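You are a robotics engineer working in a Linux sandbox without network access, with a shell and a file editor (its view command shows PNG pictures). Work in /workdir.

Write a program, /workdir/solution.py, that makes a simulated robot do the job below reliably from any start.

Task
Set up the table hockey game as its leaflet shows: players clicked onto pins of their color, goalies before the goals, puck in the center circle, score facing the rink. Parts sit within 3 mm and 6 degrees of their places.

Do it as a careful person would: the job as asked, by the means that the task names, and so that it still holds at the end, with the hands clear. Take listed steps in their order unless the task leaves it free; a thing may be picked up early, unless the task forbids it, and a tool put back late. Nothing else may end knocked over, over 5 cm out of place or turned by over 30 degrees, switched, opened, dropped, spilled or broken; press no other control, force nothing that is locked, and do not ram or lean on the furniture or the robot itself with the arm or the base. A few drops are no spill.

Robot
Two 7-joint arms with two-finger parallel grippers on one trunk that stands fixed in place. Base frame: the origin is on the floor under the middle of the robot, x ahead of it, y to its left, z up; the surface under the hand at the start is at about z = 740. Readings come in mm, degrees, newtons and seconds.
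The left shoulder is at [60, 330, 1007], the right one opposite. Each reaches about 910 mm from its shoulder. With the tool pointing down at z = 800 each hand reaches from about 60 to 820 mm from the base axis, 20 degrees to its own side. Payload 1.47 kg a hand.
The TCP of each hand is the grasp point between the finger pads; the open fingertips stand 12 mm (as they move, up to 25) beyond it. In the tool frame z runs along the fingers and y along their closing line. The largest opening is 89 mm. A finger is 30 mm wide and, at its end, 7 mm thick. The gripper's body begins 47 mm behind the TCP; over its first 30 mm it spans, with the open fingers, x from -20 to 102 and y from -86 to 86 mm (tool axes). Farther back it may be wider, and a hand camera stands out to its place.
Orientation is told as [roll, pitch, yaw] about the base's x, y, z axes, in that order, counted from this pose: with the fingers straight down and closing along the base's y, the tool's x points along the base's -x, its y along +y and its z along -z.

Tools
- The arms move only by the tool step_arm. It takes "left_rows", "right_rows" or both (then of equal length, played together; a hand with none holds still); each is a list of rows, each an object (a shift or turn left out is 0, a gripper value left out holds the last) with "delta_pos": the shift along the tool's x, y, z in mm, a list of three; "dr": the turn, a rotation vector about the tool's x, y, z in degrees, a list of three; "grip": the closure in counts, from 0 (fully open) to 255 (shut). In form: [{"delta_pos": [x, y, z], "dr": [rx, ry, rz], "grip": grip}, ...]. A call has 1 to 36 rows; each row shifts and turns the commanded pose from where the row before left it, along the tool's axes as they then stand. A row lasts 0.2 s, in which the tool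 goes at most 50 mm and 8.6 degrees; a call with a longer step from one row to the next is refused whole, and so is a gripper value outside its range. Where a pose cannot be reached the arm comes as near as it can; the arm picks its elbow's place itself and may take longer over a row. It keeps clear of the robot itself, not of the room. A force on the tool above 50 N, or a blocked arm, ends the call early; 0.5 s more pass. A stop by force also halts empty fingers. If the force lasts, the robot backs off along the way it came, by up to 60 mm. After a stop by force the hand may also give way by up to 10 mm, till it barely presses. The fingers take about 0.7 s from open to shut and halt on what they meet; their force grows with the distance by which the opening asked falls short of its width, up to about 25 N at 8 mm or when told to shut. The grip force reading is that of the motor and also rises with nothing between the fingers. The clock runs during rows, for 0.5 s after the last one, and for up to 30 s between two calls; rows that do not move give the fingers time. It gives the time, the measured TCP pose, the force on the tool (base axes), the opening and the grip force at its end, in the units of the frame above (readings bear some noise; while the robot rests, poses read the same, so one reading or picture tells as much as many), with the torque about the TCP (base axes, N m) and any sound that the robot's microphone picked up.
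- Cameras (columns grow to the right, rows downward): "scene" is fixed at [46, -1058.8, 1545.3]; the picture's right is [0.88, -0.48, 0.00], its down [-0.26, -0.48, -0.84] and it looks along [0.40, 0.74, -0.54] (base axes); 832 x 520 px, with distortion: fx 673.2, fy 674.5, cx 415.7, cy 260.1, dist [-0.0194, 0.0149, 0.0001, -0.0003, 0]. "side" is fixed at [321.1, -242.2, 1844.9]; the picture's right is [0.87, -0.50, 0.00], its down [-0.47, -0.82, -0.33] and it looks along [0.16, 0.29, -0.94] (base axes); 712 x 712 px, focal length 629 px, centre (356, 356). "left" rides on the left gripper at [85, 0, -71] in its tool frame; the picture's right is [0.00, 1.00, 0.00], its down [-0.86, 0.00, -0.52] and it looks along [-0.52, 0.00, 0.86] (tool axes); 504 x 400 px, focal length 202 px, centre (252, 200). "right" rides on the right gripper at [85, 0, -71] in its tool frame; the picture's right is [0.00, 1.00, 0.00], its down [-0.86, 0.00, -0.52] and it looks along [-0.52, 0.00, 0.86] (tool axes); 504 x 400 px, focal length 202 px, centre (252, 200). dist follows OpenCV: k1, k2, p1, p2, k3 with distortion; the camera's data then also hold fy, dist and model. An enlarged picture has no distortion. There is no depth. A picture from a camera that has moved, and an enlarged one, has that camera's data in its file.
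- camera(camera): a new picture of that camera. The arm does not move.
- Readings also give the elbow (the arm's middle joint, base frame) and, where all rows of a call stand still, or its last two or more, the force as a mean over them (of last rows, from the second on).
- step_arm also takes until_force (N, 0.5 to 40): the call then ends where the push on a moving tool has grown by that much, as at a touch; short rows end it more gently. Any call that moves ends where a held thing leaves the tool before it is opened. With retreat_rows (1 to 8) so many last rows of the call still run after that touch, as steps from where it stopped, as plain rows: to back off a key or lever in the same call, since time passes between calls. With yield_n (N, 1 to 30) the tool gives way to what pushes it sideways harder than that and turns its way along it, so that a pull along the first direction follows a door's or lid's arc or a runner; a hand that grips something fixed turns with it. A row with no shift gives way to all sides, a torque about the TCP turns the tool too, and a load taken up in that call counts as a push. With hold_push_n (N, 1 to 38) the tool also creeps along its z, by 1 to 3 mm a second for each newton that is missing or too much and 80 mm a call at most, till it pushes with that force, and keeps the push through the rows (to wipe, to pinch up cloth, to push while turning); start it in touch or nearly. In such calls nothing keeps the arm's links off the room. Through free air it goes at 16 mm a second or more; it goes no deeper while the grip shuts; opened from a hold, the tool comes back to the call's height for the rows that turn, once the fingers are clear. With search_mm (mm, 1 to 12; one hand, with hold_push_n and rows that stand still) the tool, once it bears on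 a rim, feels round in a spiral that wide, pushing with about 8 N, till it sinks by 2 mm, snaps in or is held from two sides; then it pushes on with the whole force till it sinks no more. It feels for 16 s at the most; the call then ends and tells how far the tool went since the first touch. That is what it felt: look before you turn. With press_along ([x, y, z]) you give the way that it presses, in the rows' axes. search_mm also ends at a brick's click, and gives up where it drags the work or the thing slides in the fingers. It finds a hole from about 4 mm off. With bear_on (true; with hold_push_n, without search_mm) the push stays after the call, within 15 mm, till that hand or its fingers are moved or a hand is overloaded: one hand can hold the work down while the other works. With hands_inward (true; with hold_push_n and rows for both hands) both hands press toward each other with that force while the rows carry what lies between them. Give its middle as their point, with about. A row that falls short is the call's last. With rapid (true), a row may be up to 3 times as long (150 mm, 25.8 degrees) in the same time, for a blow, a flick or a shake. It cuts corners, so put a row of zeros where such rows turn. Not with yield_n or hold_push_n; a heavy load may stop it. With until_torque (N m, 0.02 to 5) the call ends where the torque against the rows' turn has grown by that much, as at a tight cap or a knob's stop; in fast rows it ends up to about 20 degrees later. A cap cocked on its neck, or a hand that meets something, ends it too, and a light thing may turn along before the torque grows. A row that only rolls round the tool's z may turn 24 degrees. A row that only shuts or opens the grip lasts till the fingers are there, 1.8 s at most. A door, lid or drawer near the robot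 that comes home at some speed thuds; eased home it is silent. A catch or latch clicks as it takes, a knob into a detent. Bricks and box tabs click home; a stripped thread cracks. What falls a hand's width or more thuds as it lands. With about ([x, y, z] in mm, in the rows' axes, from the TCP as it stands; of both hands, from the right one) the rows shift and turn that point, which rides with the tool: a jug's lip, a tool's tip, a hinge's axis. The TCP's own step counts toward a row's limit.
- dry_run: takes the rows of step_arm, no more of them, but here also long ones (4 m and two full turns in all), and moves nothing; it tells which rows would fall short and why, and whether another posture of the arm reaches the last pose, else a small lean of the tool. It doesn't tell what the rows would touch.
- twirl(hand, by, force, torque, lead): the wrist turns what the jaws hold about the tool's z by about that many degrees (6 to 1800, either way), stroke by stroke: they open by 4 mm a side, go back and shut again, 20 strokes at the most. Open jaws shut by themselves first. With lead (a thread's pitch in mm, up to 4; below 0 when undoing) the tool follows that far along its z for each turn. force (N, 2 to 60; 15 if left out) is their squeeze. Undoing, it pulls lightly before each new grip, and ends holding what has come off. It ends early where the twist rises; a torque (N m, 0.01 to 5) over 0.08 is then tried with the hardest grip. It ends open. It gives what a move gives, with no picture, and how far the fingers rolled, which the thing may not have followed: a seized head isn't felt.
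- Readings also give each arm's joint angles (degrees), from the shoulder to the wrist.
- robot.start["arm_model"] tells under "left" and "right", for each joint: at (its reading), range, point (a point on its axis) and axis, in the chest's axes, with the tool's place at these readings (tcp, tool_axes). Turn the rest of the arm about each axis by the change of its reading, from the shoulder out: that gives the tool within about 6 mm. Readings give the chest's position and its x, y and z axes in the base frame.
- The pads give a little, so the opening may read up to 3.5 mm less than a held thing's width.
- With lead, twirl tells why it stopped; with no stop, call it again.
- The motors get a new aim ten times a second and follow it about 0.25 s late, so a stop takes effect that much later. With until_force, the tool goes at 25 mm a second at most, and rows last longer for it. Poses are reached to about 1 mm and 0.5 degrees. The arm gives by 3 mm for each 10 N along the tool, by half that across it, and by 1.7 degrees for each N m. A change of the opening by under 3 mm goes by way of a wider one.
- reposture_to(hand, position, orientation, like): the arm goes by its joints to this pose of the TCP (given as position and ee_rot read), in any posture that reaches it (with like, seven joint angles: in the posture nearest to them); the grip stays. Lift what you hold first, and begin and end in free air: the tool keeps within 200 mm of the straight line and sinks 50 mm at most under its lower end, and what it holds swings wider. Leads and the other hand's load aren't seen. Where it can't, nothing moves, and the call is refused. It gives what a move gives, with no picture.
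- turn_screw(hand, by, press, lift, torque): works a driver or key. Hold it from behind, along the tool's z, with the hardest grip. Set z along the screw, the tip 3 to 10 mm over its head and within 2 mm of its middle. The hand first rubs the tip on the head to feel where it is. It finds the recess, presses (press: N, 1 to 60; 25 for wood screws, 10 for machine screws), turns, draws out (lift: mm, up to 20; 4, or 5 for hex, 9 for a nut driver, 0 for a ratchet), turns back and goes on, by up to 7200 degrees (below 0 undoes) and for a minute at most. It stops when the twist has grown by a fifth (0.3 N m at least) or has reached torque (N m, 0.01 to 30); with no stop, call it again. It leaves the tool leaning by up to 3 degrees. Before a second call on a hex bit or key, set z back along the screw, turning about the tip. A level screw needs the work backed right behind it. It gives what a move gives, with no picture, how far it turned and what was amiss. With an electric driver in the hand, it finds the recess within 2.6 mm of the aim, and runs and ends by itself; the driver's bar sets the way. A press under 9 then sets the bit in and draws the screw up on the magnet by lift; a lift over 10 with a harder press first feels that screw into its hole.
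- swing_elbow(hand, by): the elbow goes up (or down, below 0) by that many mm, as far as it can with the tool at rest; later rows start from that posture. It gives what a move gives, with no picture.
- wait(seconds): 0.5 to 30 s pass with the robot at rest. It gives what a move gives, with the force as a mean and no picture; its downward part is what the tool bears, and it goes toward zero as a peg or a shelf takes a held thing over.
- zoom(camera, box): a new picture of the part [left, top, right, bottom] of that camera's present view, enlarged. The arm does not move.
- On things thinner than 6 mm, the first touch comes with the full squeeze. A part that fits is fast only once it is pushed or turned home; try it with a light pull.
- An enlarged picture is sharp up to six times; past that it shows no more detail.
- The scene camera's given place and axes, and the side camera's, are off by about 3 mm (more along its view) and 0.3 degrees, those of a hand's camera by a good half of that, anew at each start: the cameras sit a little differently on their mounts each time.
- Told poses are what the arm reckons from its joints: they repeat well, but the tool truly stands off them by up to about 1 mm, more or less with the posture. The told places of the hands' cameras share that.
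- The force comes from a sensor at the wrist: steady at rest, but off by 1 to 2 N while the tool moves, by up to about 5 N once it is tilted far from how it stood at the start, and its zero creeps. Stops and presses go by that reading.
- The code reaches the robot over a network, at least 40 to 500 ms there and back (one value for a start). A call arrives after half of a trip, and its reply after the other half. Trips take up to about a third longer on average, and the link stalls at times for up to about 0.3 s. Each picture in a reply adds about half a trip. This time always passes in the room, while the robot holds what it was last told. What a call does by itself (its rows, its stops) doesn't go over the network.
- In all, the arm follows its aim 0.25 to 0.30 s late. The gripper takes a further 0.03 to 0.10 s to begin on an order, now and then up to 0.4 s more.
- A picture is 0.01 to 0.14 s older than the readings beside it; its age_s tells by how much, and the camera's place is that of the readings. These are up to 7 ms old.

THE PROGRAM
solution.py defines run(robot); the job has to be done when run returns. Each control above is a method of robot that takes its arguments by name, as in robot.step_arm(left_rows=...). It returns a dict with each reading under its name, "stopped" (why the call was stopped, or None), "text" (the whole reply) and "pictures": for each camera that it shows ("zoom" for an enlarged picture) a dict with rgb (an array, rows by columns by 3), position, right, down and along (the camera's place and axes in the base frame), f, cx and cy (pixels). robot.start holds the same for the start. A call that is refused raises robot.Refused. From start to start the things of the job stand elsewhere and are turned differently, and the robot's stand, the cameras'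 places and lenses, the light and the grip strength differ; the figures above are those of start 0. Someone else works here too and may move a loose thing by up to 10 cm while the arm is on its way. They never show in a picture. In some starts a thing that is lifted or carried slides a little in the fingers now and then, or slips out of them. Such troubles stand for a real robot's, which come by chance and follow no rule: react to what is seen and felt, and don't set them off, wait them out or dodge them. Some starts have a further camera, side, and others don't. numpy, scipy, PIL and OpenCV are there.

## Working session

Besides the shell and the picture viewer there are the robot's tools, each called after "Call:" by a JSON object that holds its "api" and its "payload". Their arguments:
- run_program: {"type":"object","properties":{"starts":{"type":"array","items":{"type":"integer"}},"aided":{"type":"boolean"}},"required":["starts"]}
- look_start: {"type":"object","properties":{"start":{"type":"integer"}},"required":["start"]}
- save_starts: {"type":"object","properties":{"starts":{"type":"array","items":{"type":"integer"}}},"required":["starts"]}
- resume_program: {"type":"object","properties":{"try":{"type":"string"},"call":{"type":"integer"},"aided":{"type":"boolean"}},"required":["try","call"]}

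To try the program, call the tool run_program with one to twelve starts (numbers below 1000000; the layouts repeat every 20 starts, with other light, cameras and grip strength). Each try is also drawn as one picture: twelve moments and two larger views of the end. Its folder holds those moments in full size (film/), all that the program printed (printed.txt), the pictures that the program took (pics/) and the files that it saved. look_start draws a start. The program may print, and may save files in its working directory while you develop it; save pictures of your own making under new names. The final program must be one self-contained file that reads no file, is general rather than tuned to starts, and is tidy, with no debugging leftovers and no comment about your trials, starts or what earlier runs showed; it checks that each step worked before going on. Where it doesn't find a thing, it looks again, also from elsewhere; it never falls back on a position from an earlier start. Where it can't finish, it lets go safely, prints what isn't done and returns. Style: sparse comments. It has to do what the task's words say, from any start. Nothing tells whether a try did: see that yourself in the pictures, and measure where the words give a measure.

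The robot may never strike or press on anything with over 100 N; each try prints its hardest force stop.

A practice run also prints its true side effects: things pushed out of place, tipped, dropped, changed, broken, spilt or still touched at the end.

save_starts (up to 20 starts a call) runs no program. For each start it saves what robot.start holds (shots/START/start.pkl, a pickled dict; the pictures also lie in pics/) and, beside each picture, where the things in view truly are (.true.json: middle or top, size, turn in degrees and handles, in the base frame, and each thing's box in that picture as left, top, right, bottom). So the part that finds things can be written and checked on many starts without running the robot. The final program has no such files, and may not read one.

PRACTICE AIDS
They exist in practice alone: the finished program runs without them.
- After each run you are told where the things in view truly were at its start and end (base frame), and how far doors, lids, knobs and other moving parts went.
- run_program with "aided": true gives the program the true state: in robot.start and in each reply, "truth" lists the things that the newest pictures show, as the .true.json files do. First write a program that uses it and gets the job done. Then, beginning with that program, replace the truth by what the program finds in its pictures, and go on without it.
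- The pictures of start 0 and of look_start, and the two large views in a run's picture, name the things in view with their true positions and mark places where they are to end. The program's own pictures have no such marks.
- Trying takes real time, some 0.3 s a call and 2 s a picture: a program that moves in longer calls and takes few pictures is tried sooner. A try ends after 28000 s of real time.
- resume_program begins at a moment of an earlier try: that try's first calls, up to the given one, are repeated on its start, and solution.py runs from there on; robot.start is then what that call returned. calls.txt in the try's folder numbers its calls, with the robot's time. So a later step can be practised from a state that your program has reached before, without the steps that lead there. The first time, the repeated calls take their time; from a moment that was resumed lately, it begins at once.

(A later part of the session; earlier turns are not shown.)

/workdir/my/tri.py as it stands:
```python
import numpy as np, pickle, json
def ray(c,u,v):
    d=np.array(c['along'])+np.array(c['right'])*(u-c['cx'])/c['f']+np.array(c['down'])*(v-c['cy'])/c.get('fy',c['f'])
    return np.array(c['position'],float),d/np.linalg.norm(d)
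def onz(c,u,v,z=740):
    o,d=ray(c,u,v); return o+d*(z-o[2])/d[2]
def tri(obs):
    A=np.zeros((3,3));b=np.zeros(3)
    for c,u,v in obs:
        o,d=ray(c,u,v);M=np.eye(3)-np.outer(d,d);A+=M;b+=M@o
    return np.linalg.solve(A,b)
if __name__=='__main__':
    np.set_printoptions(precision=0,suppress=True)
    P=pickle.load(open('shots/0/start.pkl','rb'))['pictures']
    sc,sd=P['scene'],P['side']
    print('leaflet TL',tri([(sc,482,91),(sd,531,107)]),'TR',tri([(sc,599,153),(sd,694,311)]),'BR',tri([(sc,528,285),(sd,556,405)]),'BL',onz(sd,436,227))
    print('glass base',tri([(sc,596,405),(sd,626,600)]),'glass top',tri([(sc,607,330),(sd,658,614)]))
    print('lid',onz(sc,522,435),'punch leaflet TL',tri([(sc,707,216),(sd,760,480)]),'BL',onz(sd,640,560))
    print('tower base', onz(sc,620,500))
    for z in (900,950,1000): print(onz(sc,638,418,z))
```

View /workdir/start0/pics/000_side.png

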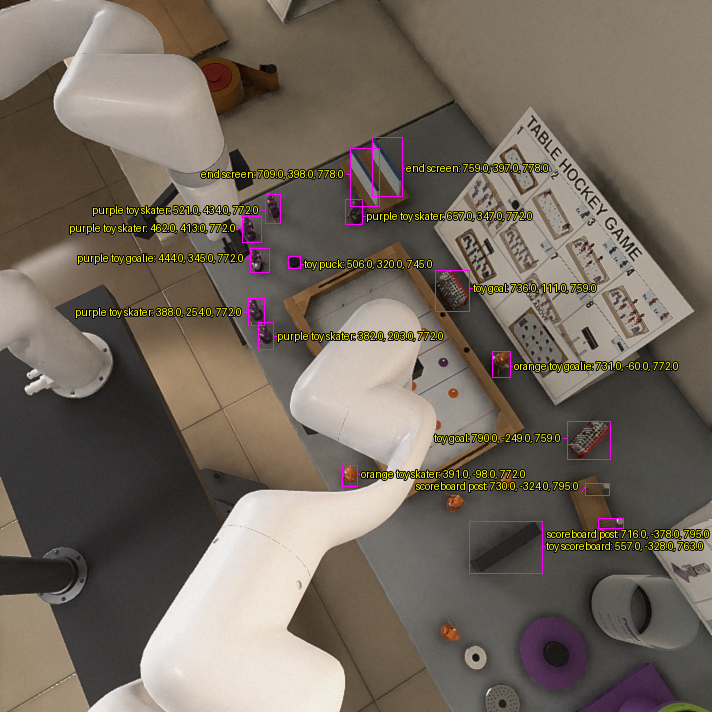

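View /workdir/start0/pics/000_scene.png

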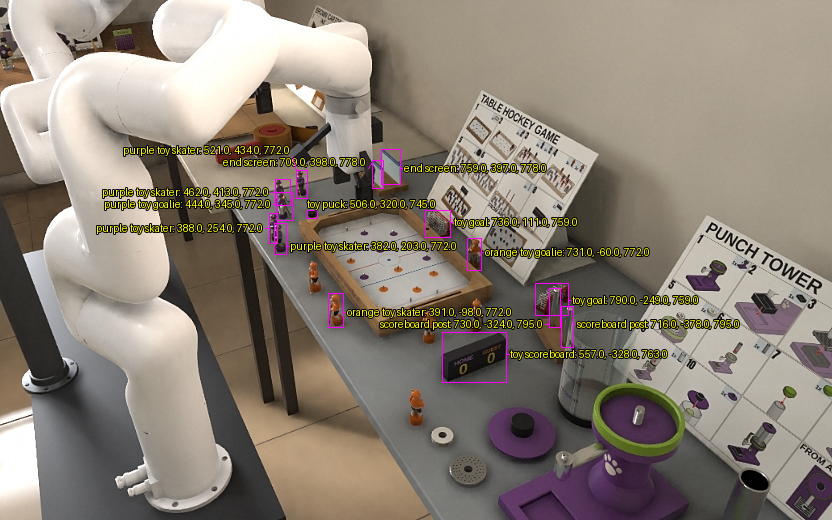

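```bash
cd /workdir; ls runs/003_start0 runs/003_start0/pics runs/010_start1 runs/011_start1 runs/008_start0 runs/009_start0 runs/005_start0 runs/007_start0 runs/006_start0 runs/004_start0| head -150; python3 -c "import cv2,scipy,numpy;print(cv2.__version__,scipy.__version__,numpy.__version__)"; python3 -c "import numba" ; python3 --version; cat my/rinkm.py; cat my/fig0.py
```

```text
runs/003_start0:
calls.txt
film
film.png
pics
printed.txt
solution.py

runs/003_start0/pics:
000_left.json
000_left.png
000_right.json
000_right.png
000_scene.json
000_scene.png
000_side.json
000_side.png
002_right.json
002_right.png
003_zoom.json
003_zoom.png
004_zoom.json
004_zoom.png
005_zoom.json
005_zoom.png

runs/004_start0:
calls.txt
film
film.png
leaf.png
pics
printed.txt
solution.py

runs/005_start0:
a.png
calls.txt
film
film.png
out.pkl
pics
printed.txt
solution.py

runs/006_start0:
calls.txt
film
film.png
pics
printed.txt
solution.py

runs/007_start0:
a.png
b.png
calls.txt
film
film.png
out.pkl
pics
printed.txt
solution.py

runs/008_start0:
calls.txt
film
film.png
out.pkl
pics
printed.txt
solution.py

runs/009_start0:
calls.txt
film
film.png
g.png
h.png
out.pkl
pics
printed.txt
solution.py

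runs/010_start1:
calls.txt
film
film.png
h.png
out.pkl
pics
printed.txt
r.png
solution.py

runs/011_start1:
calls.txt
film
film.png
h.png
out.pkl
pics
printed.txt
solution.py
4.12.0 1.16.1 2.3.5
Python 3.13.15
import sys; sys.path.insert(0,'my')
from tri import *
import cv2
np.set_printoptions(precision=2,suppress=True)
o=pickle.load(open('runs/010_start1/out.pkl','rb'))
names=['rink0','rink1','rink2']+['det%d'%i for i in range(9)]
def ob(i,x,y): return (o[names[i]],503.5-(x%504)-0.0,399.5-(y%400))
def T(*a): return tri([ob((y//400)*4+x//504,x,y) for x,y in a])
c=T((258.5,218),(762.5,201),(1250,201.5),(777.5,1026)) if 0 else None
def T(*a): return tri([ob(int(y//400)*4+int(x//504),x,y) for x,y in a])
c=T((258.5,218),(762.5,201),(1250,201.5),(777.5,1026)); print('centre',c)
h1=T((158,181),(723.5,320.5),(1356.5,236),(1263,498),(1671,565),(329,957)); h2=T((148,257),(806,320),(1348,164),(1264,739),(1905,565),(98,1037))
print(h1,h2,np.linalg.norm(h1-h2))
ex=(h1-h2);ex[2]=0;ex/=np.linalg.norm(ex); ey=np.cross([0,0,1],ex)
def loc(P): d=P-c; return np.array([d@ex,d@ey,P[2]-740])
print('yaw',np.degrees(np.arctan2(ex[1],ex[0])),loc(h1),loc(h2))
print('goalie pin top',loc(T((1737,88),(364,565),(780,724))))
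print('goal pin top',loc(T((1655.5,152),(284,497),(863,634))),loc(T((1811,152),(292,648),(693,635))))
# orthophotos
for z,nm in ((c[2],'floor'),(h1[2],'top')):
    X,Y=np.meshgrid(np.arange(-240,240,0.25),np.arange(150,-150,-0.25))
    P=c+X[...,None]*ex+Y[...,None]*ey;P[...,2]=z
    acc=np.zeros(X.shape+(3,));W=np.zeros(X.shape)
    for n in names:
        k=o[n];d=P-k['position'];zz=d@k['along'];u=k['cx']+k['f']*(d@k['right'])/zz-.5;v=k['cy']+k['f']*(d@k['down'])/zz-.5
        im=cv2.remap(k['rgb'],u.astype('f'),v.astype('f'),1);w=((u>0)&(u<503)&(v>0)&(v<399))*(k['f']/zz)**4
        acc+=im*w[...,None];W+=w
    im=(acc/(W[...,None]+1e-9)).astype('u1')
    for x in range(-240,241,20): cv2.line(im,(int((x+240)*4),0),(int((x+240)*4),1200),(0,255,255),1); cv2.putText(im,str(x),(int((x+240)*4)+2,15),0,.5,(255,255,0))
    for y in range(-140,141,20): cv2.line(im,(0,int((150-y)*4)),(1920,int((150-y)*4)),(0,255,255),1); cv2.putText(im,str(y),(2,int((150-y)*4)-2),0,.5,(255,255,0))
    cv2.imwrite(f'my/{nm}.png',im[...,::-1])
import sys; sys.path.insert(0,'my')
from tri import *
from scipy.spatial.transform import Rotation as Rot
np.set_printoptions(precision=1,suppress=True)
o=pickle.load(open('runs/007_start0/out.pkl','rb'))
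def mk(prefix,yaw,c):
    names=[k for k in o if k.startswith(prefix)]
    R=Rot.from_euler('z',yaw,degrees=True).as_matrix()
    def T(*a):
        P=tri([(o[names[int(y//400)*3+int(x//504)]][1],503.5-x%504,399.5-y%400) for x,y in a])
        return R.T@(P-[*c,740])
    return T
T=mk('sk',-116,(391,-98))
pts=dict(
base=[(250,292),(742,300),(1243,297),(245,714),(763,712),(1278,706),(274,1094),(774,1088)],
snout=[(236,86),(761,89),(1287,83),(229,867),(731,872),(1296,989)],
top=[(209,163),(746,177),(1293,173),(714,937)],
heel=[(271,378),(820,357),(1334,320),(1203,708),(184,1141),(702,1158),(1262,917)],
tip=[(313,391),(862,350),(1346,301),(708,681),(1165,720),(166,1168),(701,1190),(1220,893)],
lelb=[(315,168),(806,152),(700,563),(1217,584),(258,995),(783,995)],
lhand=[(252,209),(782,207),(221,986),(727,996)],
relb=[(180,153),(682,182),(1235,207),(292,600),(836,583)],
rhand=[(222,168),(750,178),(1290,180)],
rsh=[(195,97),(692,122),(1222,143),(260,535),(820,530)],
lsh=[(303,111),(790,97),(712,515),(1238,531),(273,938),(793,933)],
earR=[(697,12),(1223,32),(262,435),(809,425),(1319,1083)],
earL=[(725,413),(1249,424),(270,826),(788,823),(1216,1028)],
helmet=[(738,28),(1236,38),(243,445),(766,446),(1286,441),(280,836),(780,835)],
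head=[(245,62),(741,66),(1243,70),(250,475),(768,472),(1287,473),(275,866),(773,866)],
torso=[(242,135),(738,145),(1238,160),(240,555),(762,560),(1284,560),(283,950),(783,950)],
lankle=[(283,275),(762,268),(218,683),(730,700),(1257,708),(280,1103),(793,1095)],
rankle=[(216,276),(718,297),(1246,310),(272,710),(797,703),(1303,678)],
lknee=[(277,245),(738,655),(1245,655),(255,1055),(767,1055)],
rknee=[(215,235),(718,255),(1243,266),(270,668),(796,660),(1302,640)],
lhip=[(735,615),(1255,612),(280,1010),(785,1010)],
rhip=[(712,205),(1240,215),(250,620),(793,620)],
)
b=T(*pts['base']);print(b);b[2]=0
for k,v in pts.items(): print(k,T(*v)-b)
T=mk('go',48,(444,345))
b=T((237,322),(728,305),(1243,290),(251,690),(778,685),(1288,700),(271,1118),(753,1118));print(b);b[2]=0
print('rglove',T((309,219),(737,219),(1184,199),(167,558),(842,975),(1170,948))-b)
print('lglove',T((1325,160),(316,582),(785,603),(1233,607),(185,985),(1325,1098))-b)
print('pad corner',T((246,338),(745,322))-b, T((779,707),(1298,720),(236,1125))-b)Traceback (most recent call last):
  File "<string>", line 1, in <module>
    import numba
ModuleNotFoundError: No module named 'numba'
```

View /workdir/runs/010_start1/r.png

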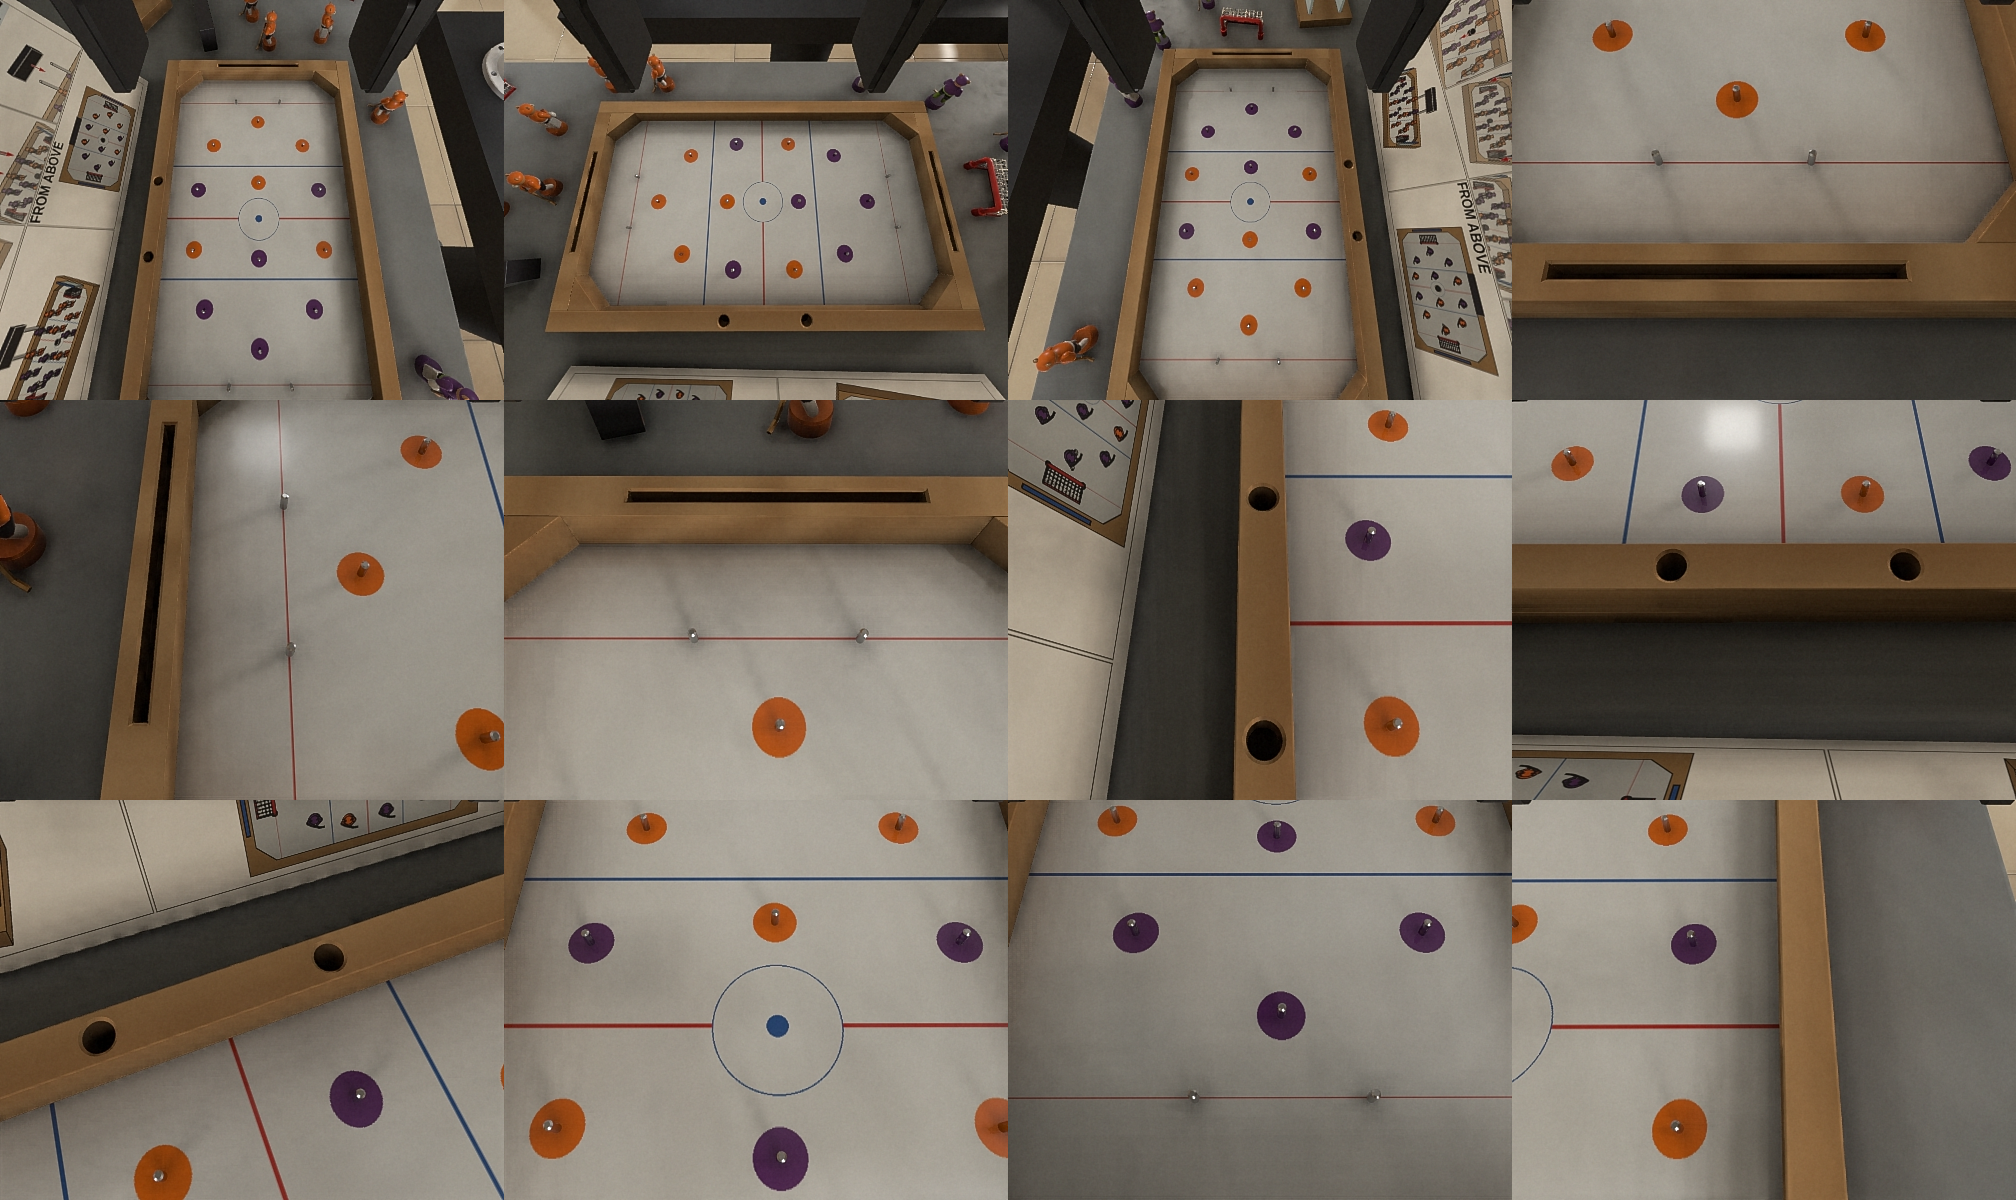

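View /workdir/runs/004_start0/leaf.png

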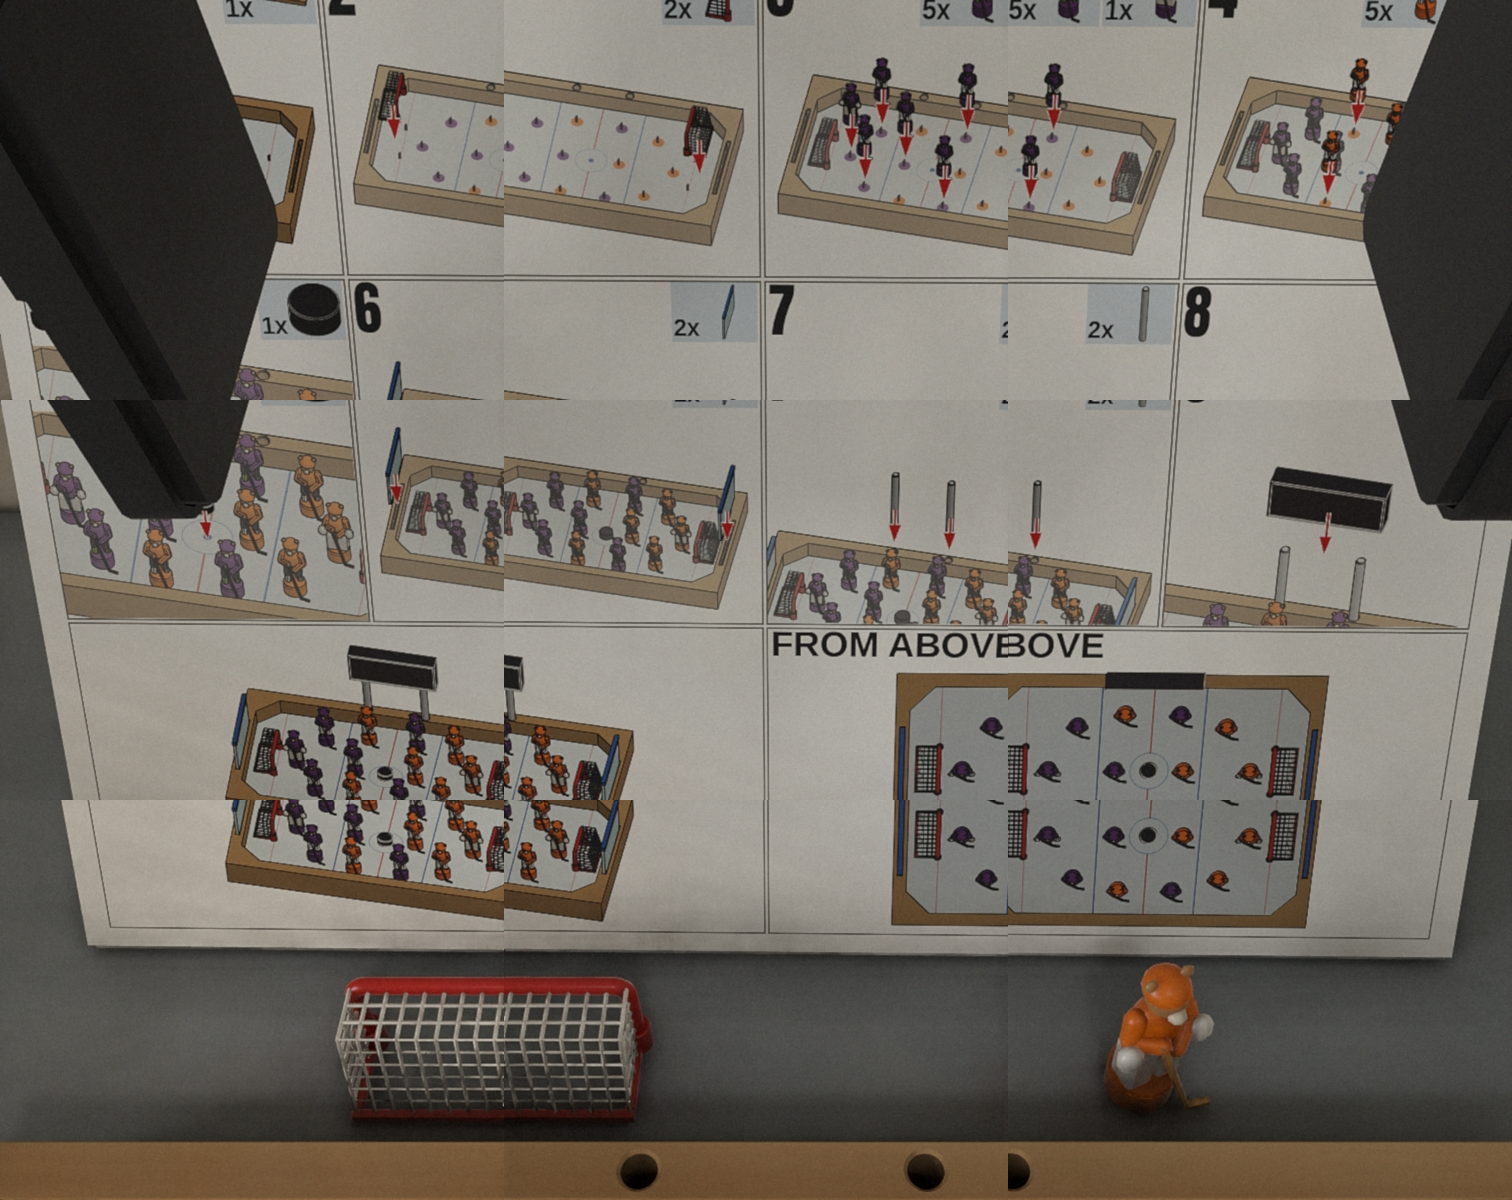

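View /workdir/runs/010_start1/h.png

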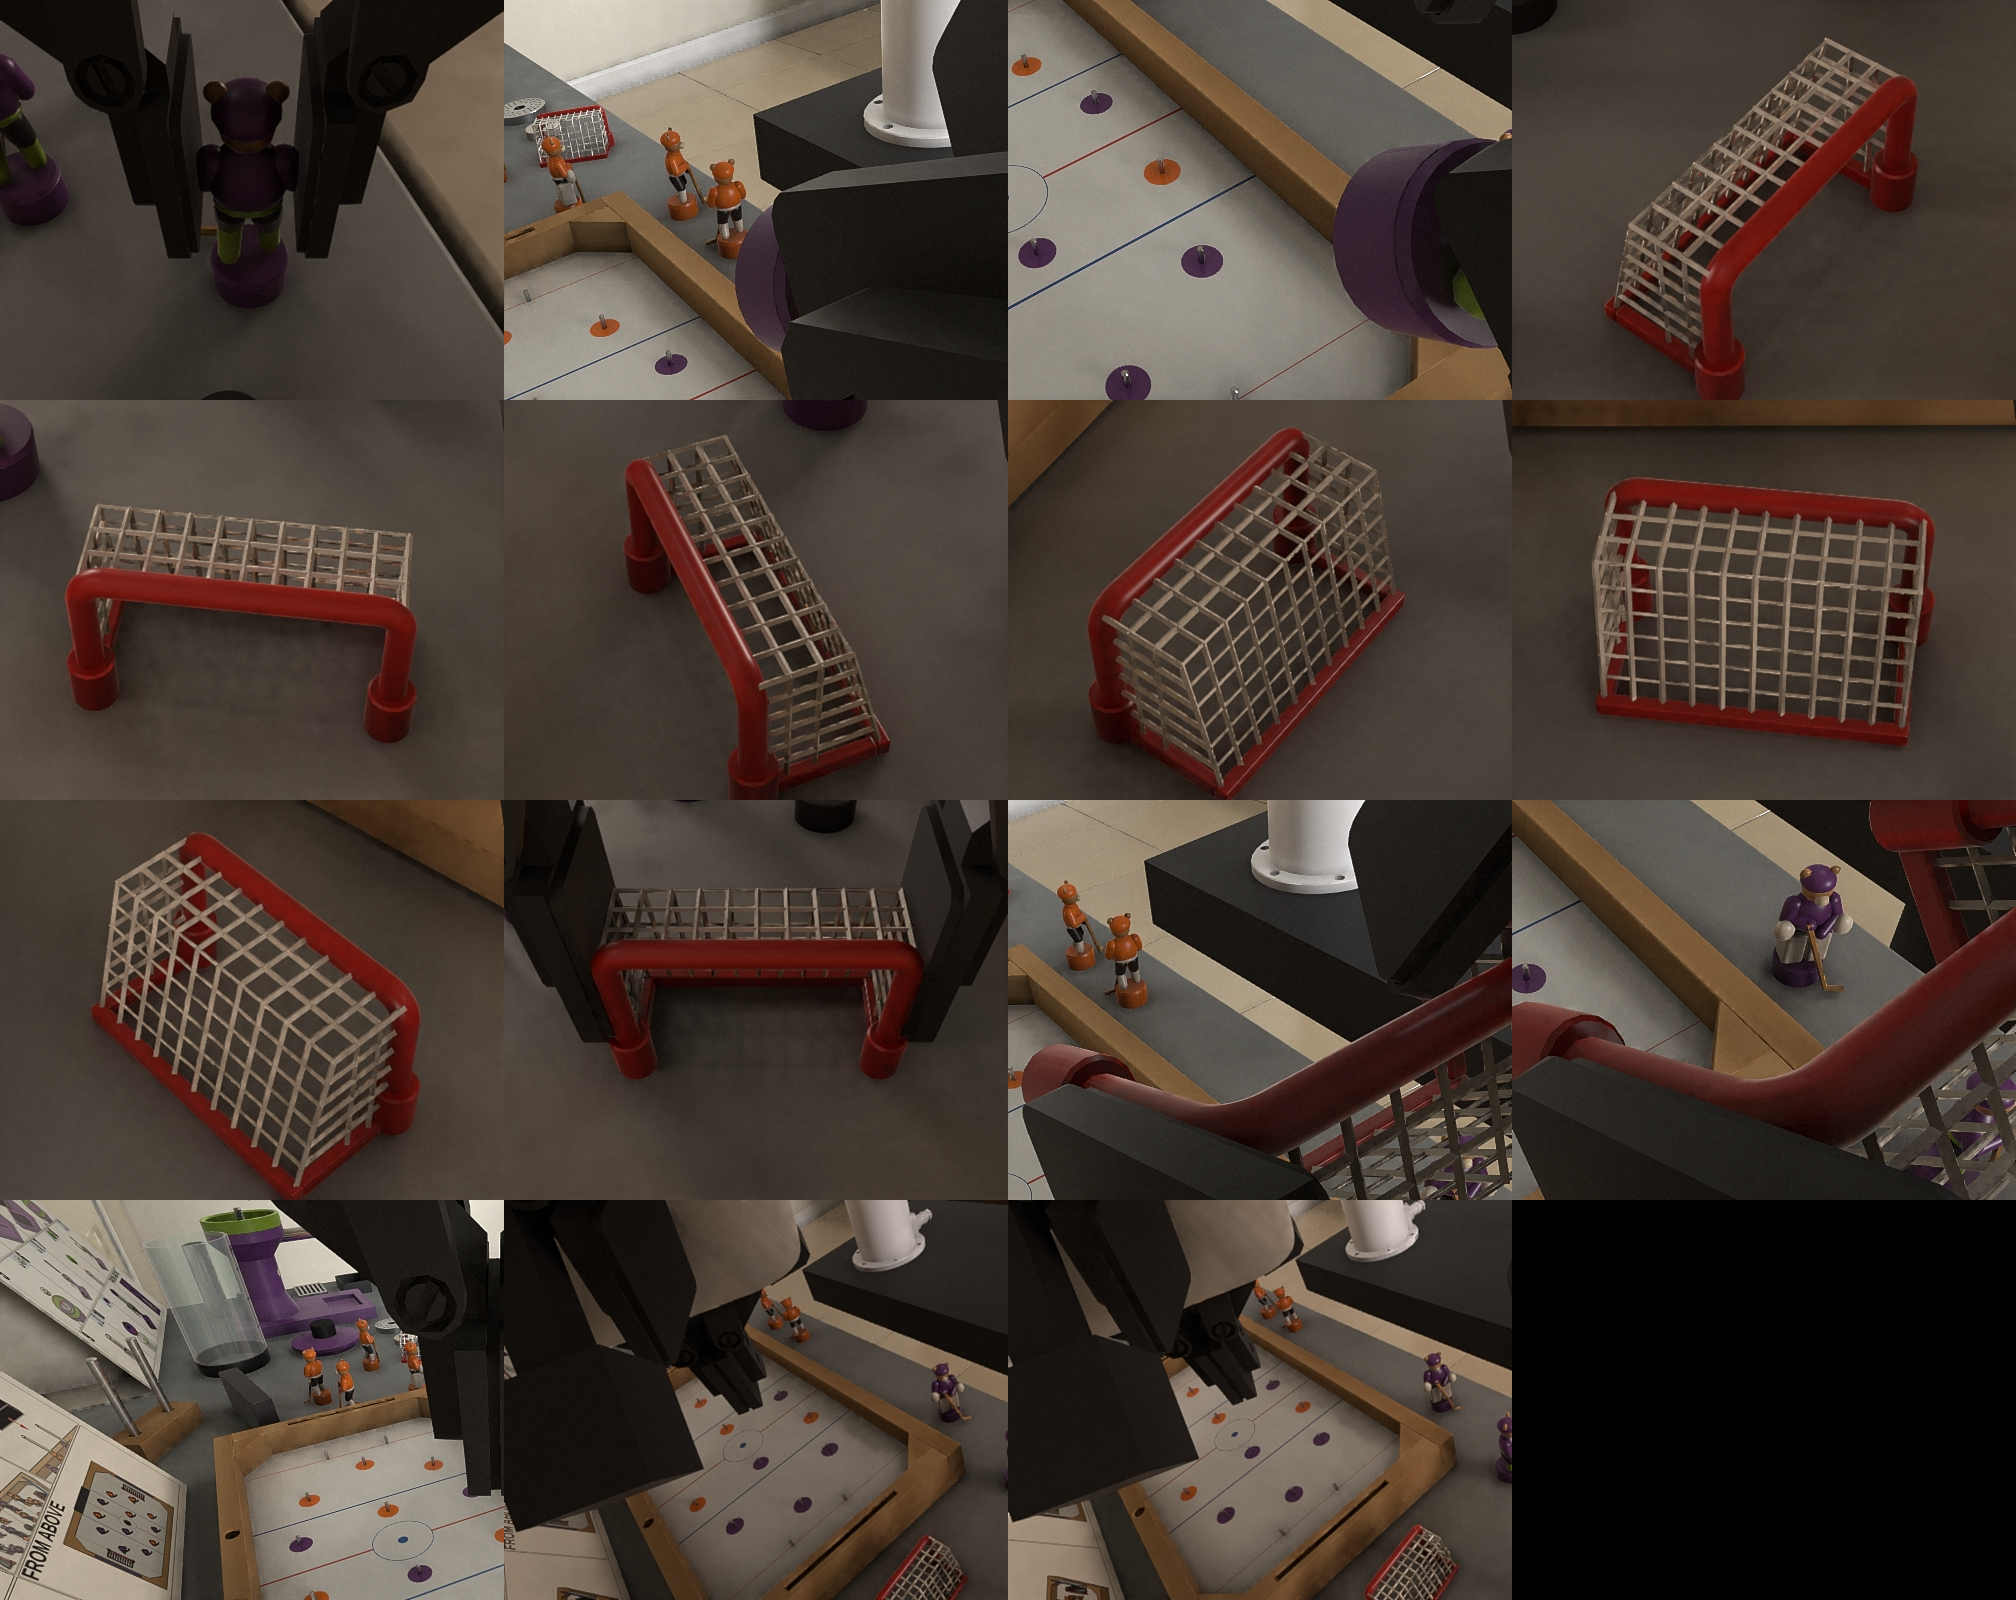

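View /workdir/runs/007_start0/a.png

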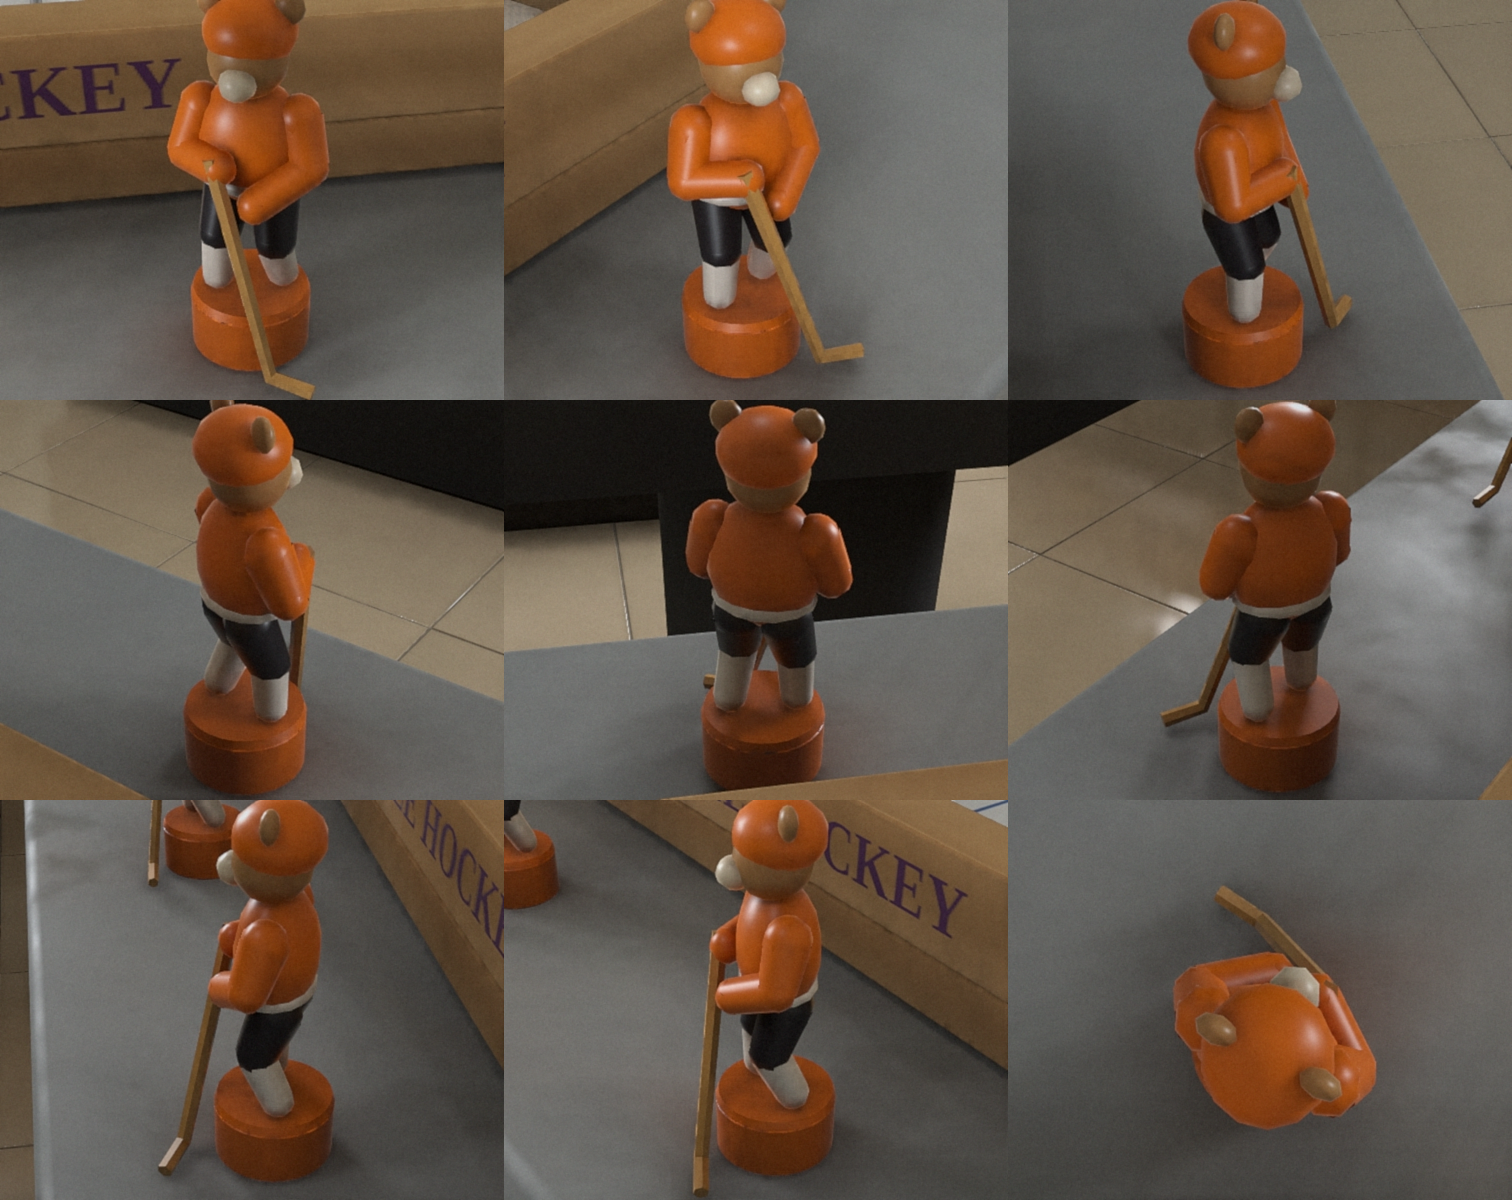

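View /workdir/runs/005_start0/a.png

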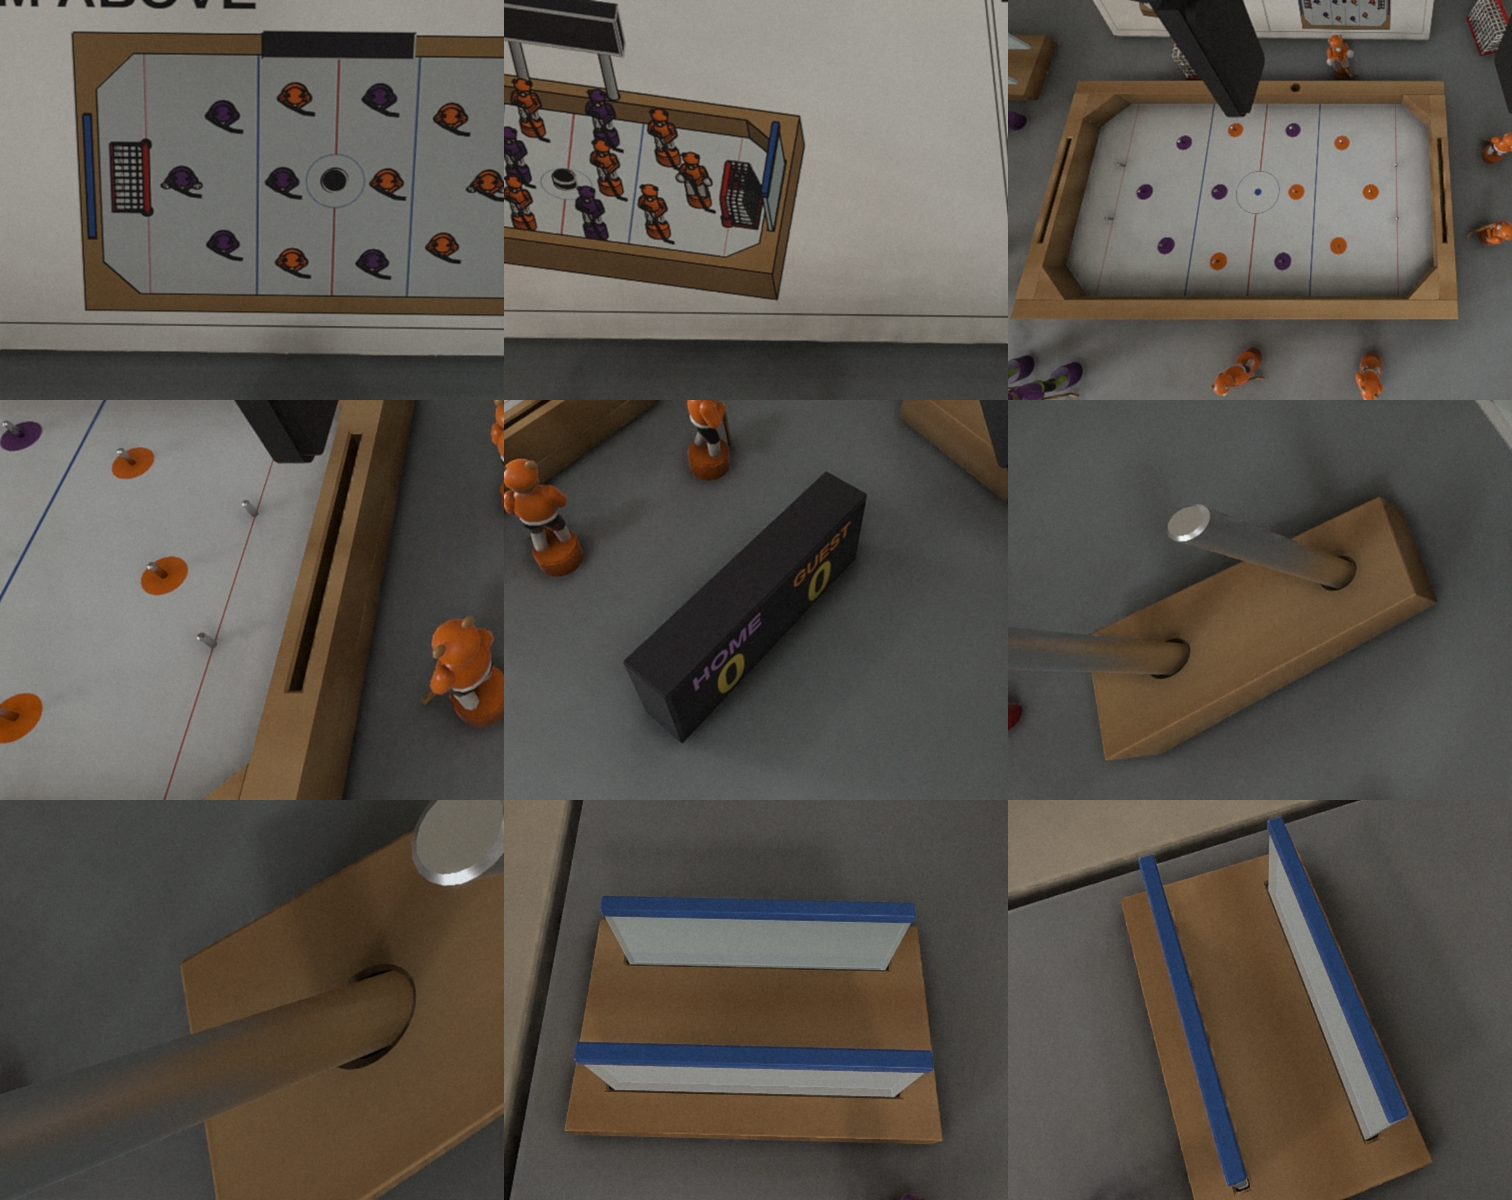

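View /workdir/runs/011_start1/h.png

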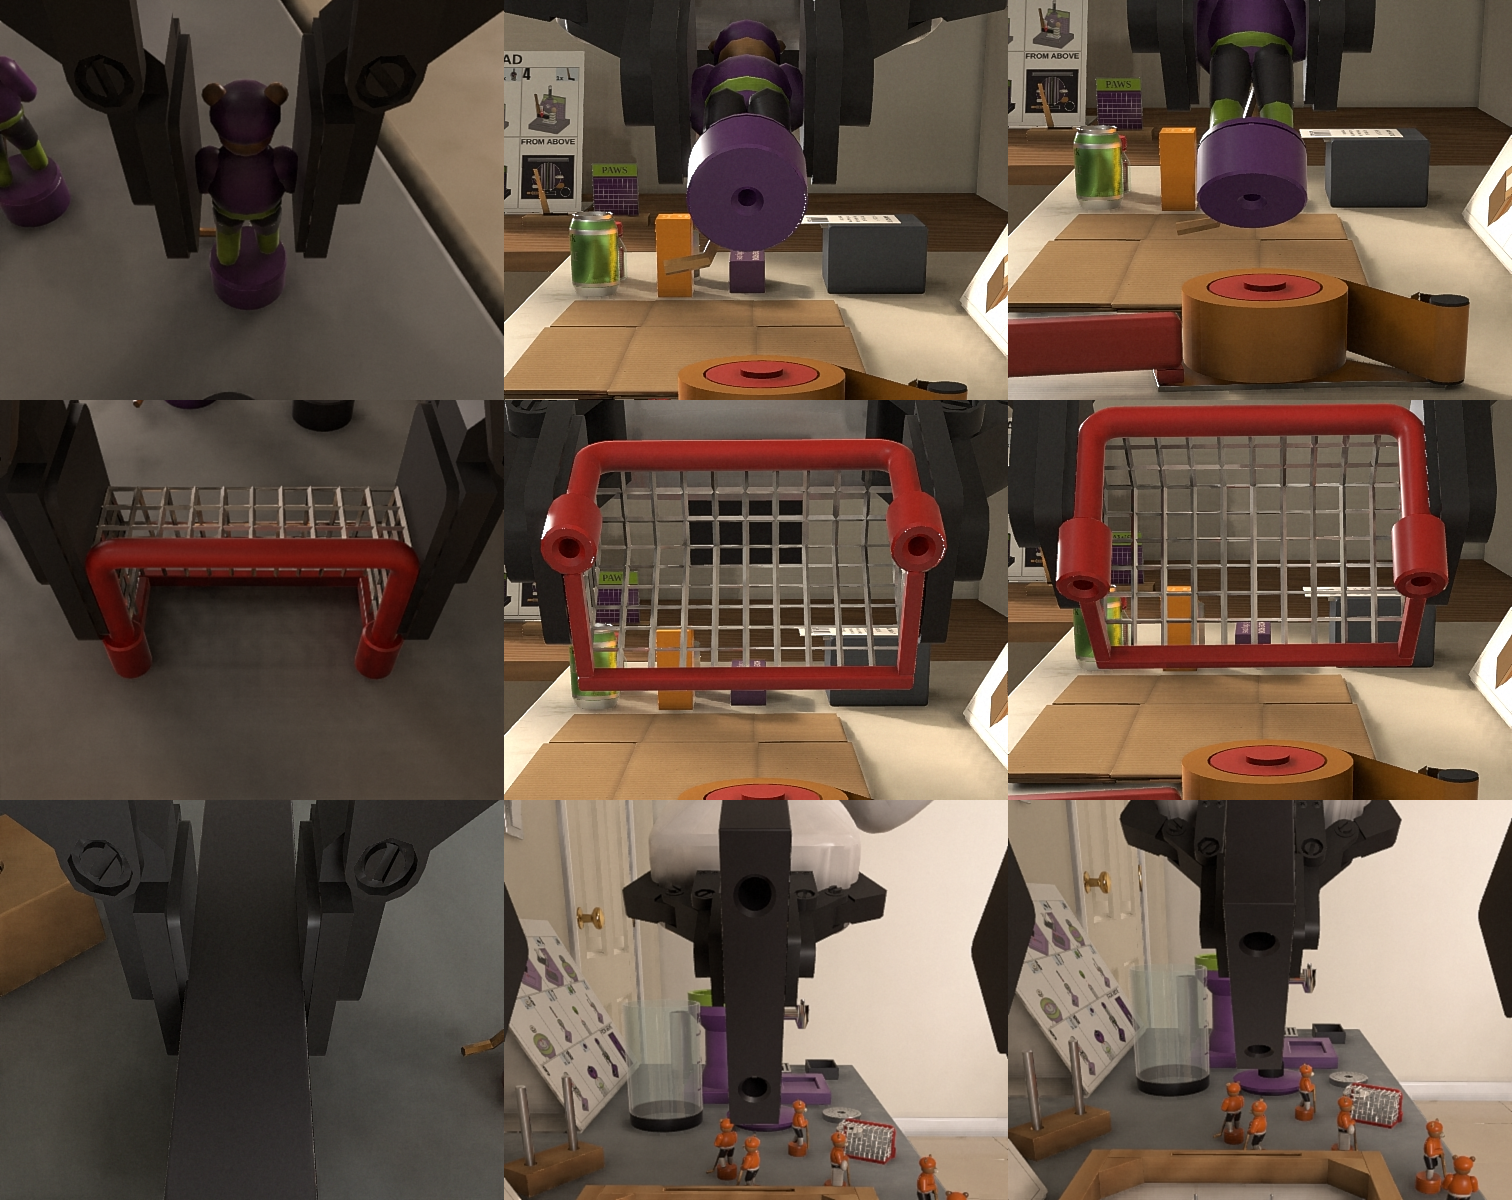

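```bash
cd /workdir; cat runs/008_start0/solution.py | sed -n '/^def run/,$p'; python3 - <<'E'
import pickle,cv2,numpy as np
o=pickle.load(open('runs/008_start4/out.pkl','rb'))
print(len(o),o[0].keys())
ims=[c['rgb'] for c in o]
cv2.imwrite('my/t.png',np.vstack([np.hstack(ims[j:j+4]) for j in range(0,16,4)])[...,::-1])
E
cat shots/0/pics/000_side.true.json | head -c 1500
```

```text
def run(robot):
    t0=time.time()
    R=Arm(robot,'right'); L=Arm(robot,'left')
    out=[]
    for pl,pr in [((400,420),(400,-100)),((400,260),(400,-250)),((400,100),(400,-400)),((420,-50),(420,-540)),((590,0),(620,-520)),((640,130),(660,-390)),((660,270),(640,-250)),((660,410),(600,-100))]:
        r=both(robot,L,R,(*pl,1020),ori(90),(*pr,1020),ori(-90))
        out+=[cam_of(robot,'left'),cam_of(robot,'right')]
    print(r['left_joint angles'],r['right_joint angles'],t0,time.time()-t0)
    pickle.dump(out,open('out.pkl','wb'))
16 dict_keys(['position', 'right', 'down', 'along', 'f', 'cx', 'cy', 'age_s', 'rgb'])
{"time_s": 0.0, "things": [{"name": "toy goal", "centre": [736.0, 111.0, 759.0], "size": [34.0, 70.0, 38.0], "yaw": 0.0, "tilt": 0, "foot_top_z": [740.0, 778.0], "box": [435, 270, 469, 311]}, {"name": "end screen", "centre": [759.0, 397.0, 778.0], "size": [110.0, 6.0, 66.0], "yaw": -91.0, "tilt": 0, "foot_top_z": [745.0, 811.0], "box": [372, 137, 402, 196]}, {"name": "scoreboard post", "centre": [716.0, -378.0, 795.0], "size": [10.0, 10.0, 100.0], "yaw": -105.0, "tilt": 0, "foot_top_z": [745.0, 845.0], "box": [598, 518, 623, 528]}, {"name": "toy goal", "centre": [790.0, -249.0, 759.0], "size": [34.0, 70.0, 38.0], "yaw": -77.0, "tilt": 0, "foot_top_z": [740.0, 778.0], "box": [567, 421, 610, 459]}, {"name": "end screen", "centre": [709.0, 398.0, 778.0], "size": [110.0, 6.0, 66.0], "yaw":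 -91.0, "tilt": 0, "foot_top_z": [745.0, 811.0], "box": [350, 148, 379, 206]}, {"name": "scoreboard post", "centre": [730.0, -324.0, 795.0], "size": [10.0, 10.0, 100.0], "yaw": -105.0, "tilt": 0, "foot_top_z": [745.0, 845.0], "box": [585, 483, 609, 495]}, {"name": "toy scoreboard", "centre": [557.0, -328.0, 763.0], "size": [120.0, 22.0, 46.0], "yaw": 1.0, "tilt": 0, "foot_top_z": [740.0, 786.0], "box": [469, 521, 542, 573]}, {"name": "toy puck", "centre": [506.0, 320.0, 745.0], "size": [22.0, 22.0, 10.0], "yaw": 175.0, "tilt": 0, "foot_top_z": [740.0, 750.0], "box": [288, 256, 300, 268]}, {"name": "purple toy goalie", "centre": [444.0, 345.0, 772.0], "size": [28.0, 29.0, 65.0], "yaw": 48.0, "til
```

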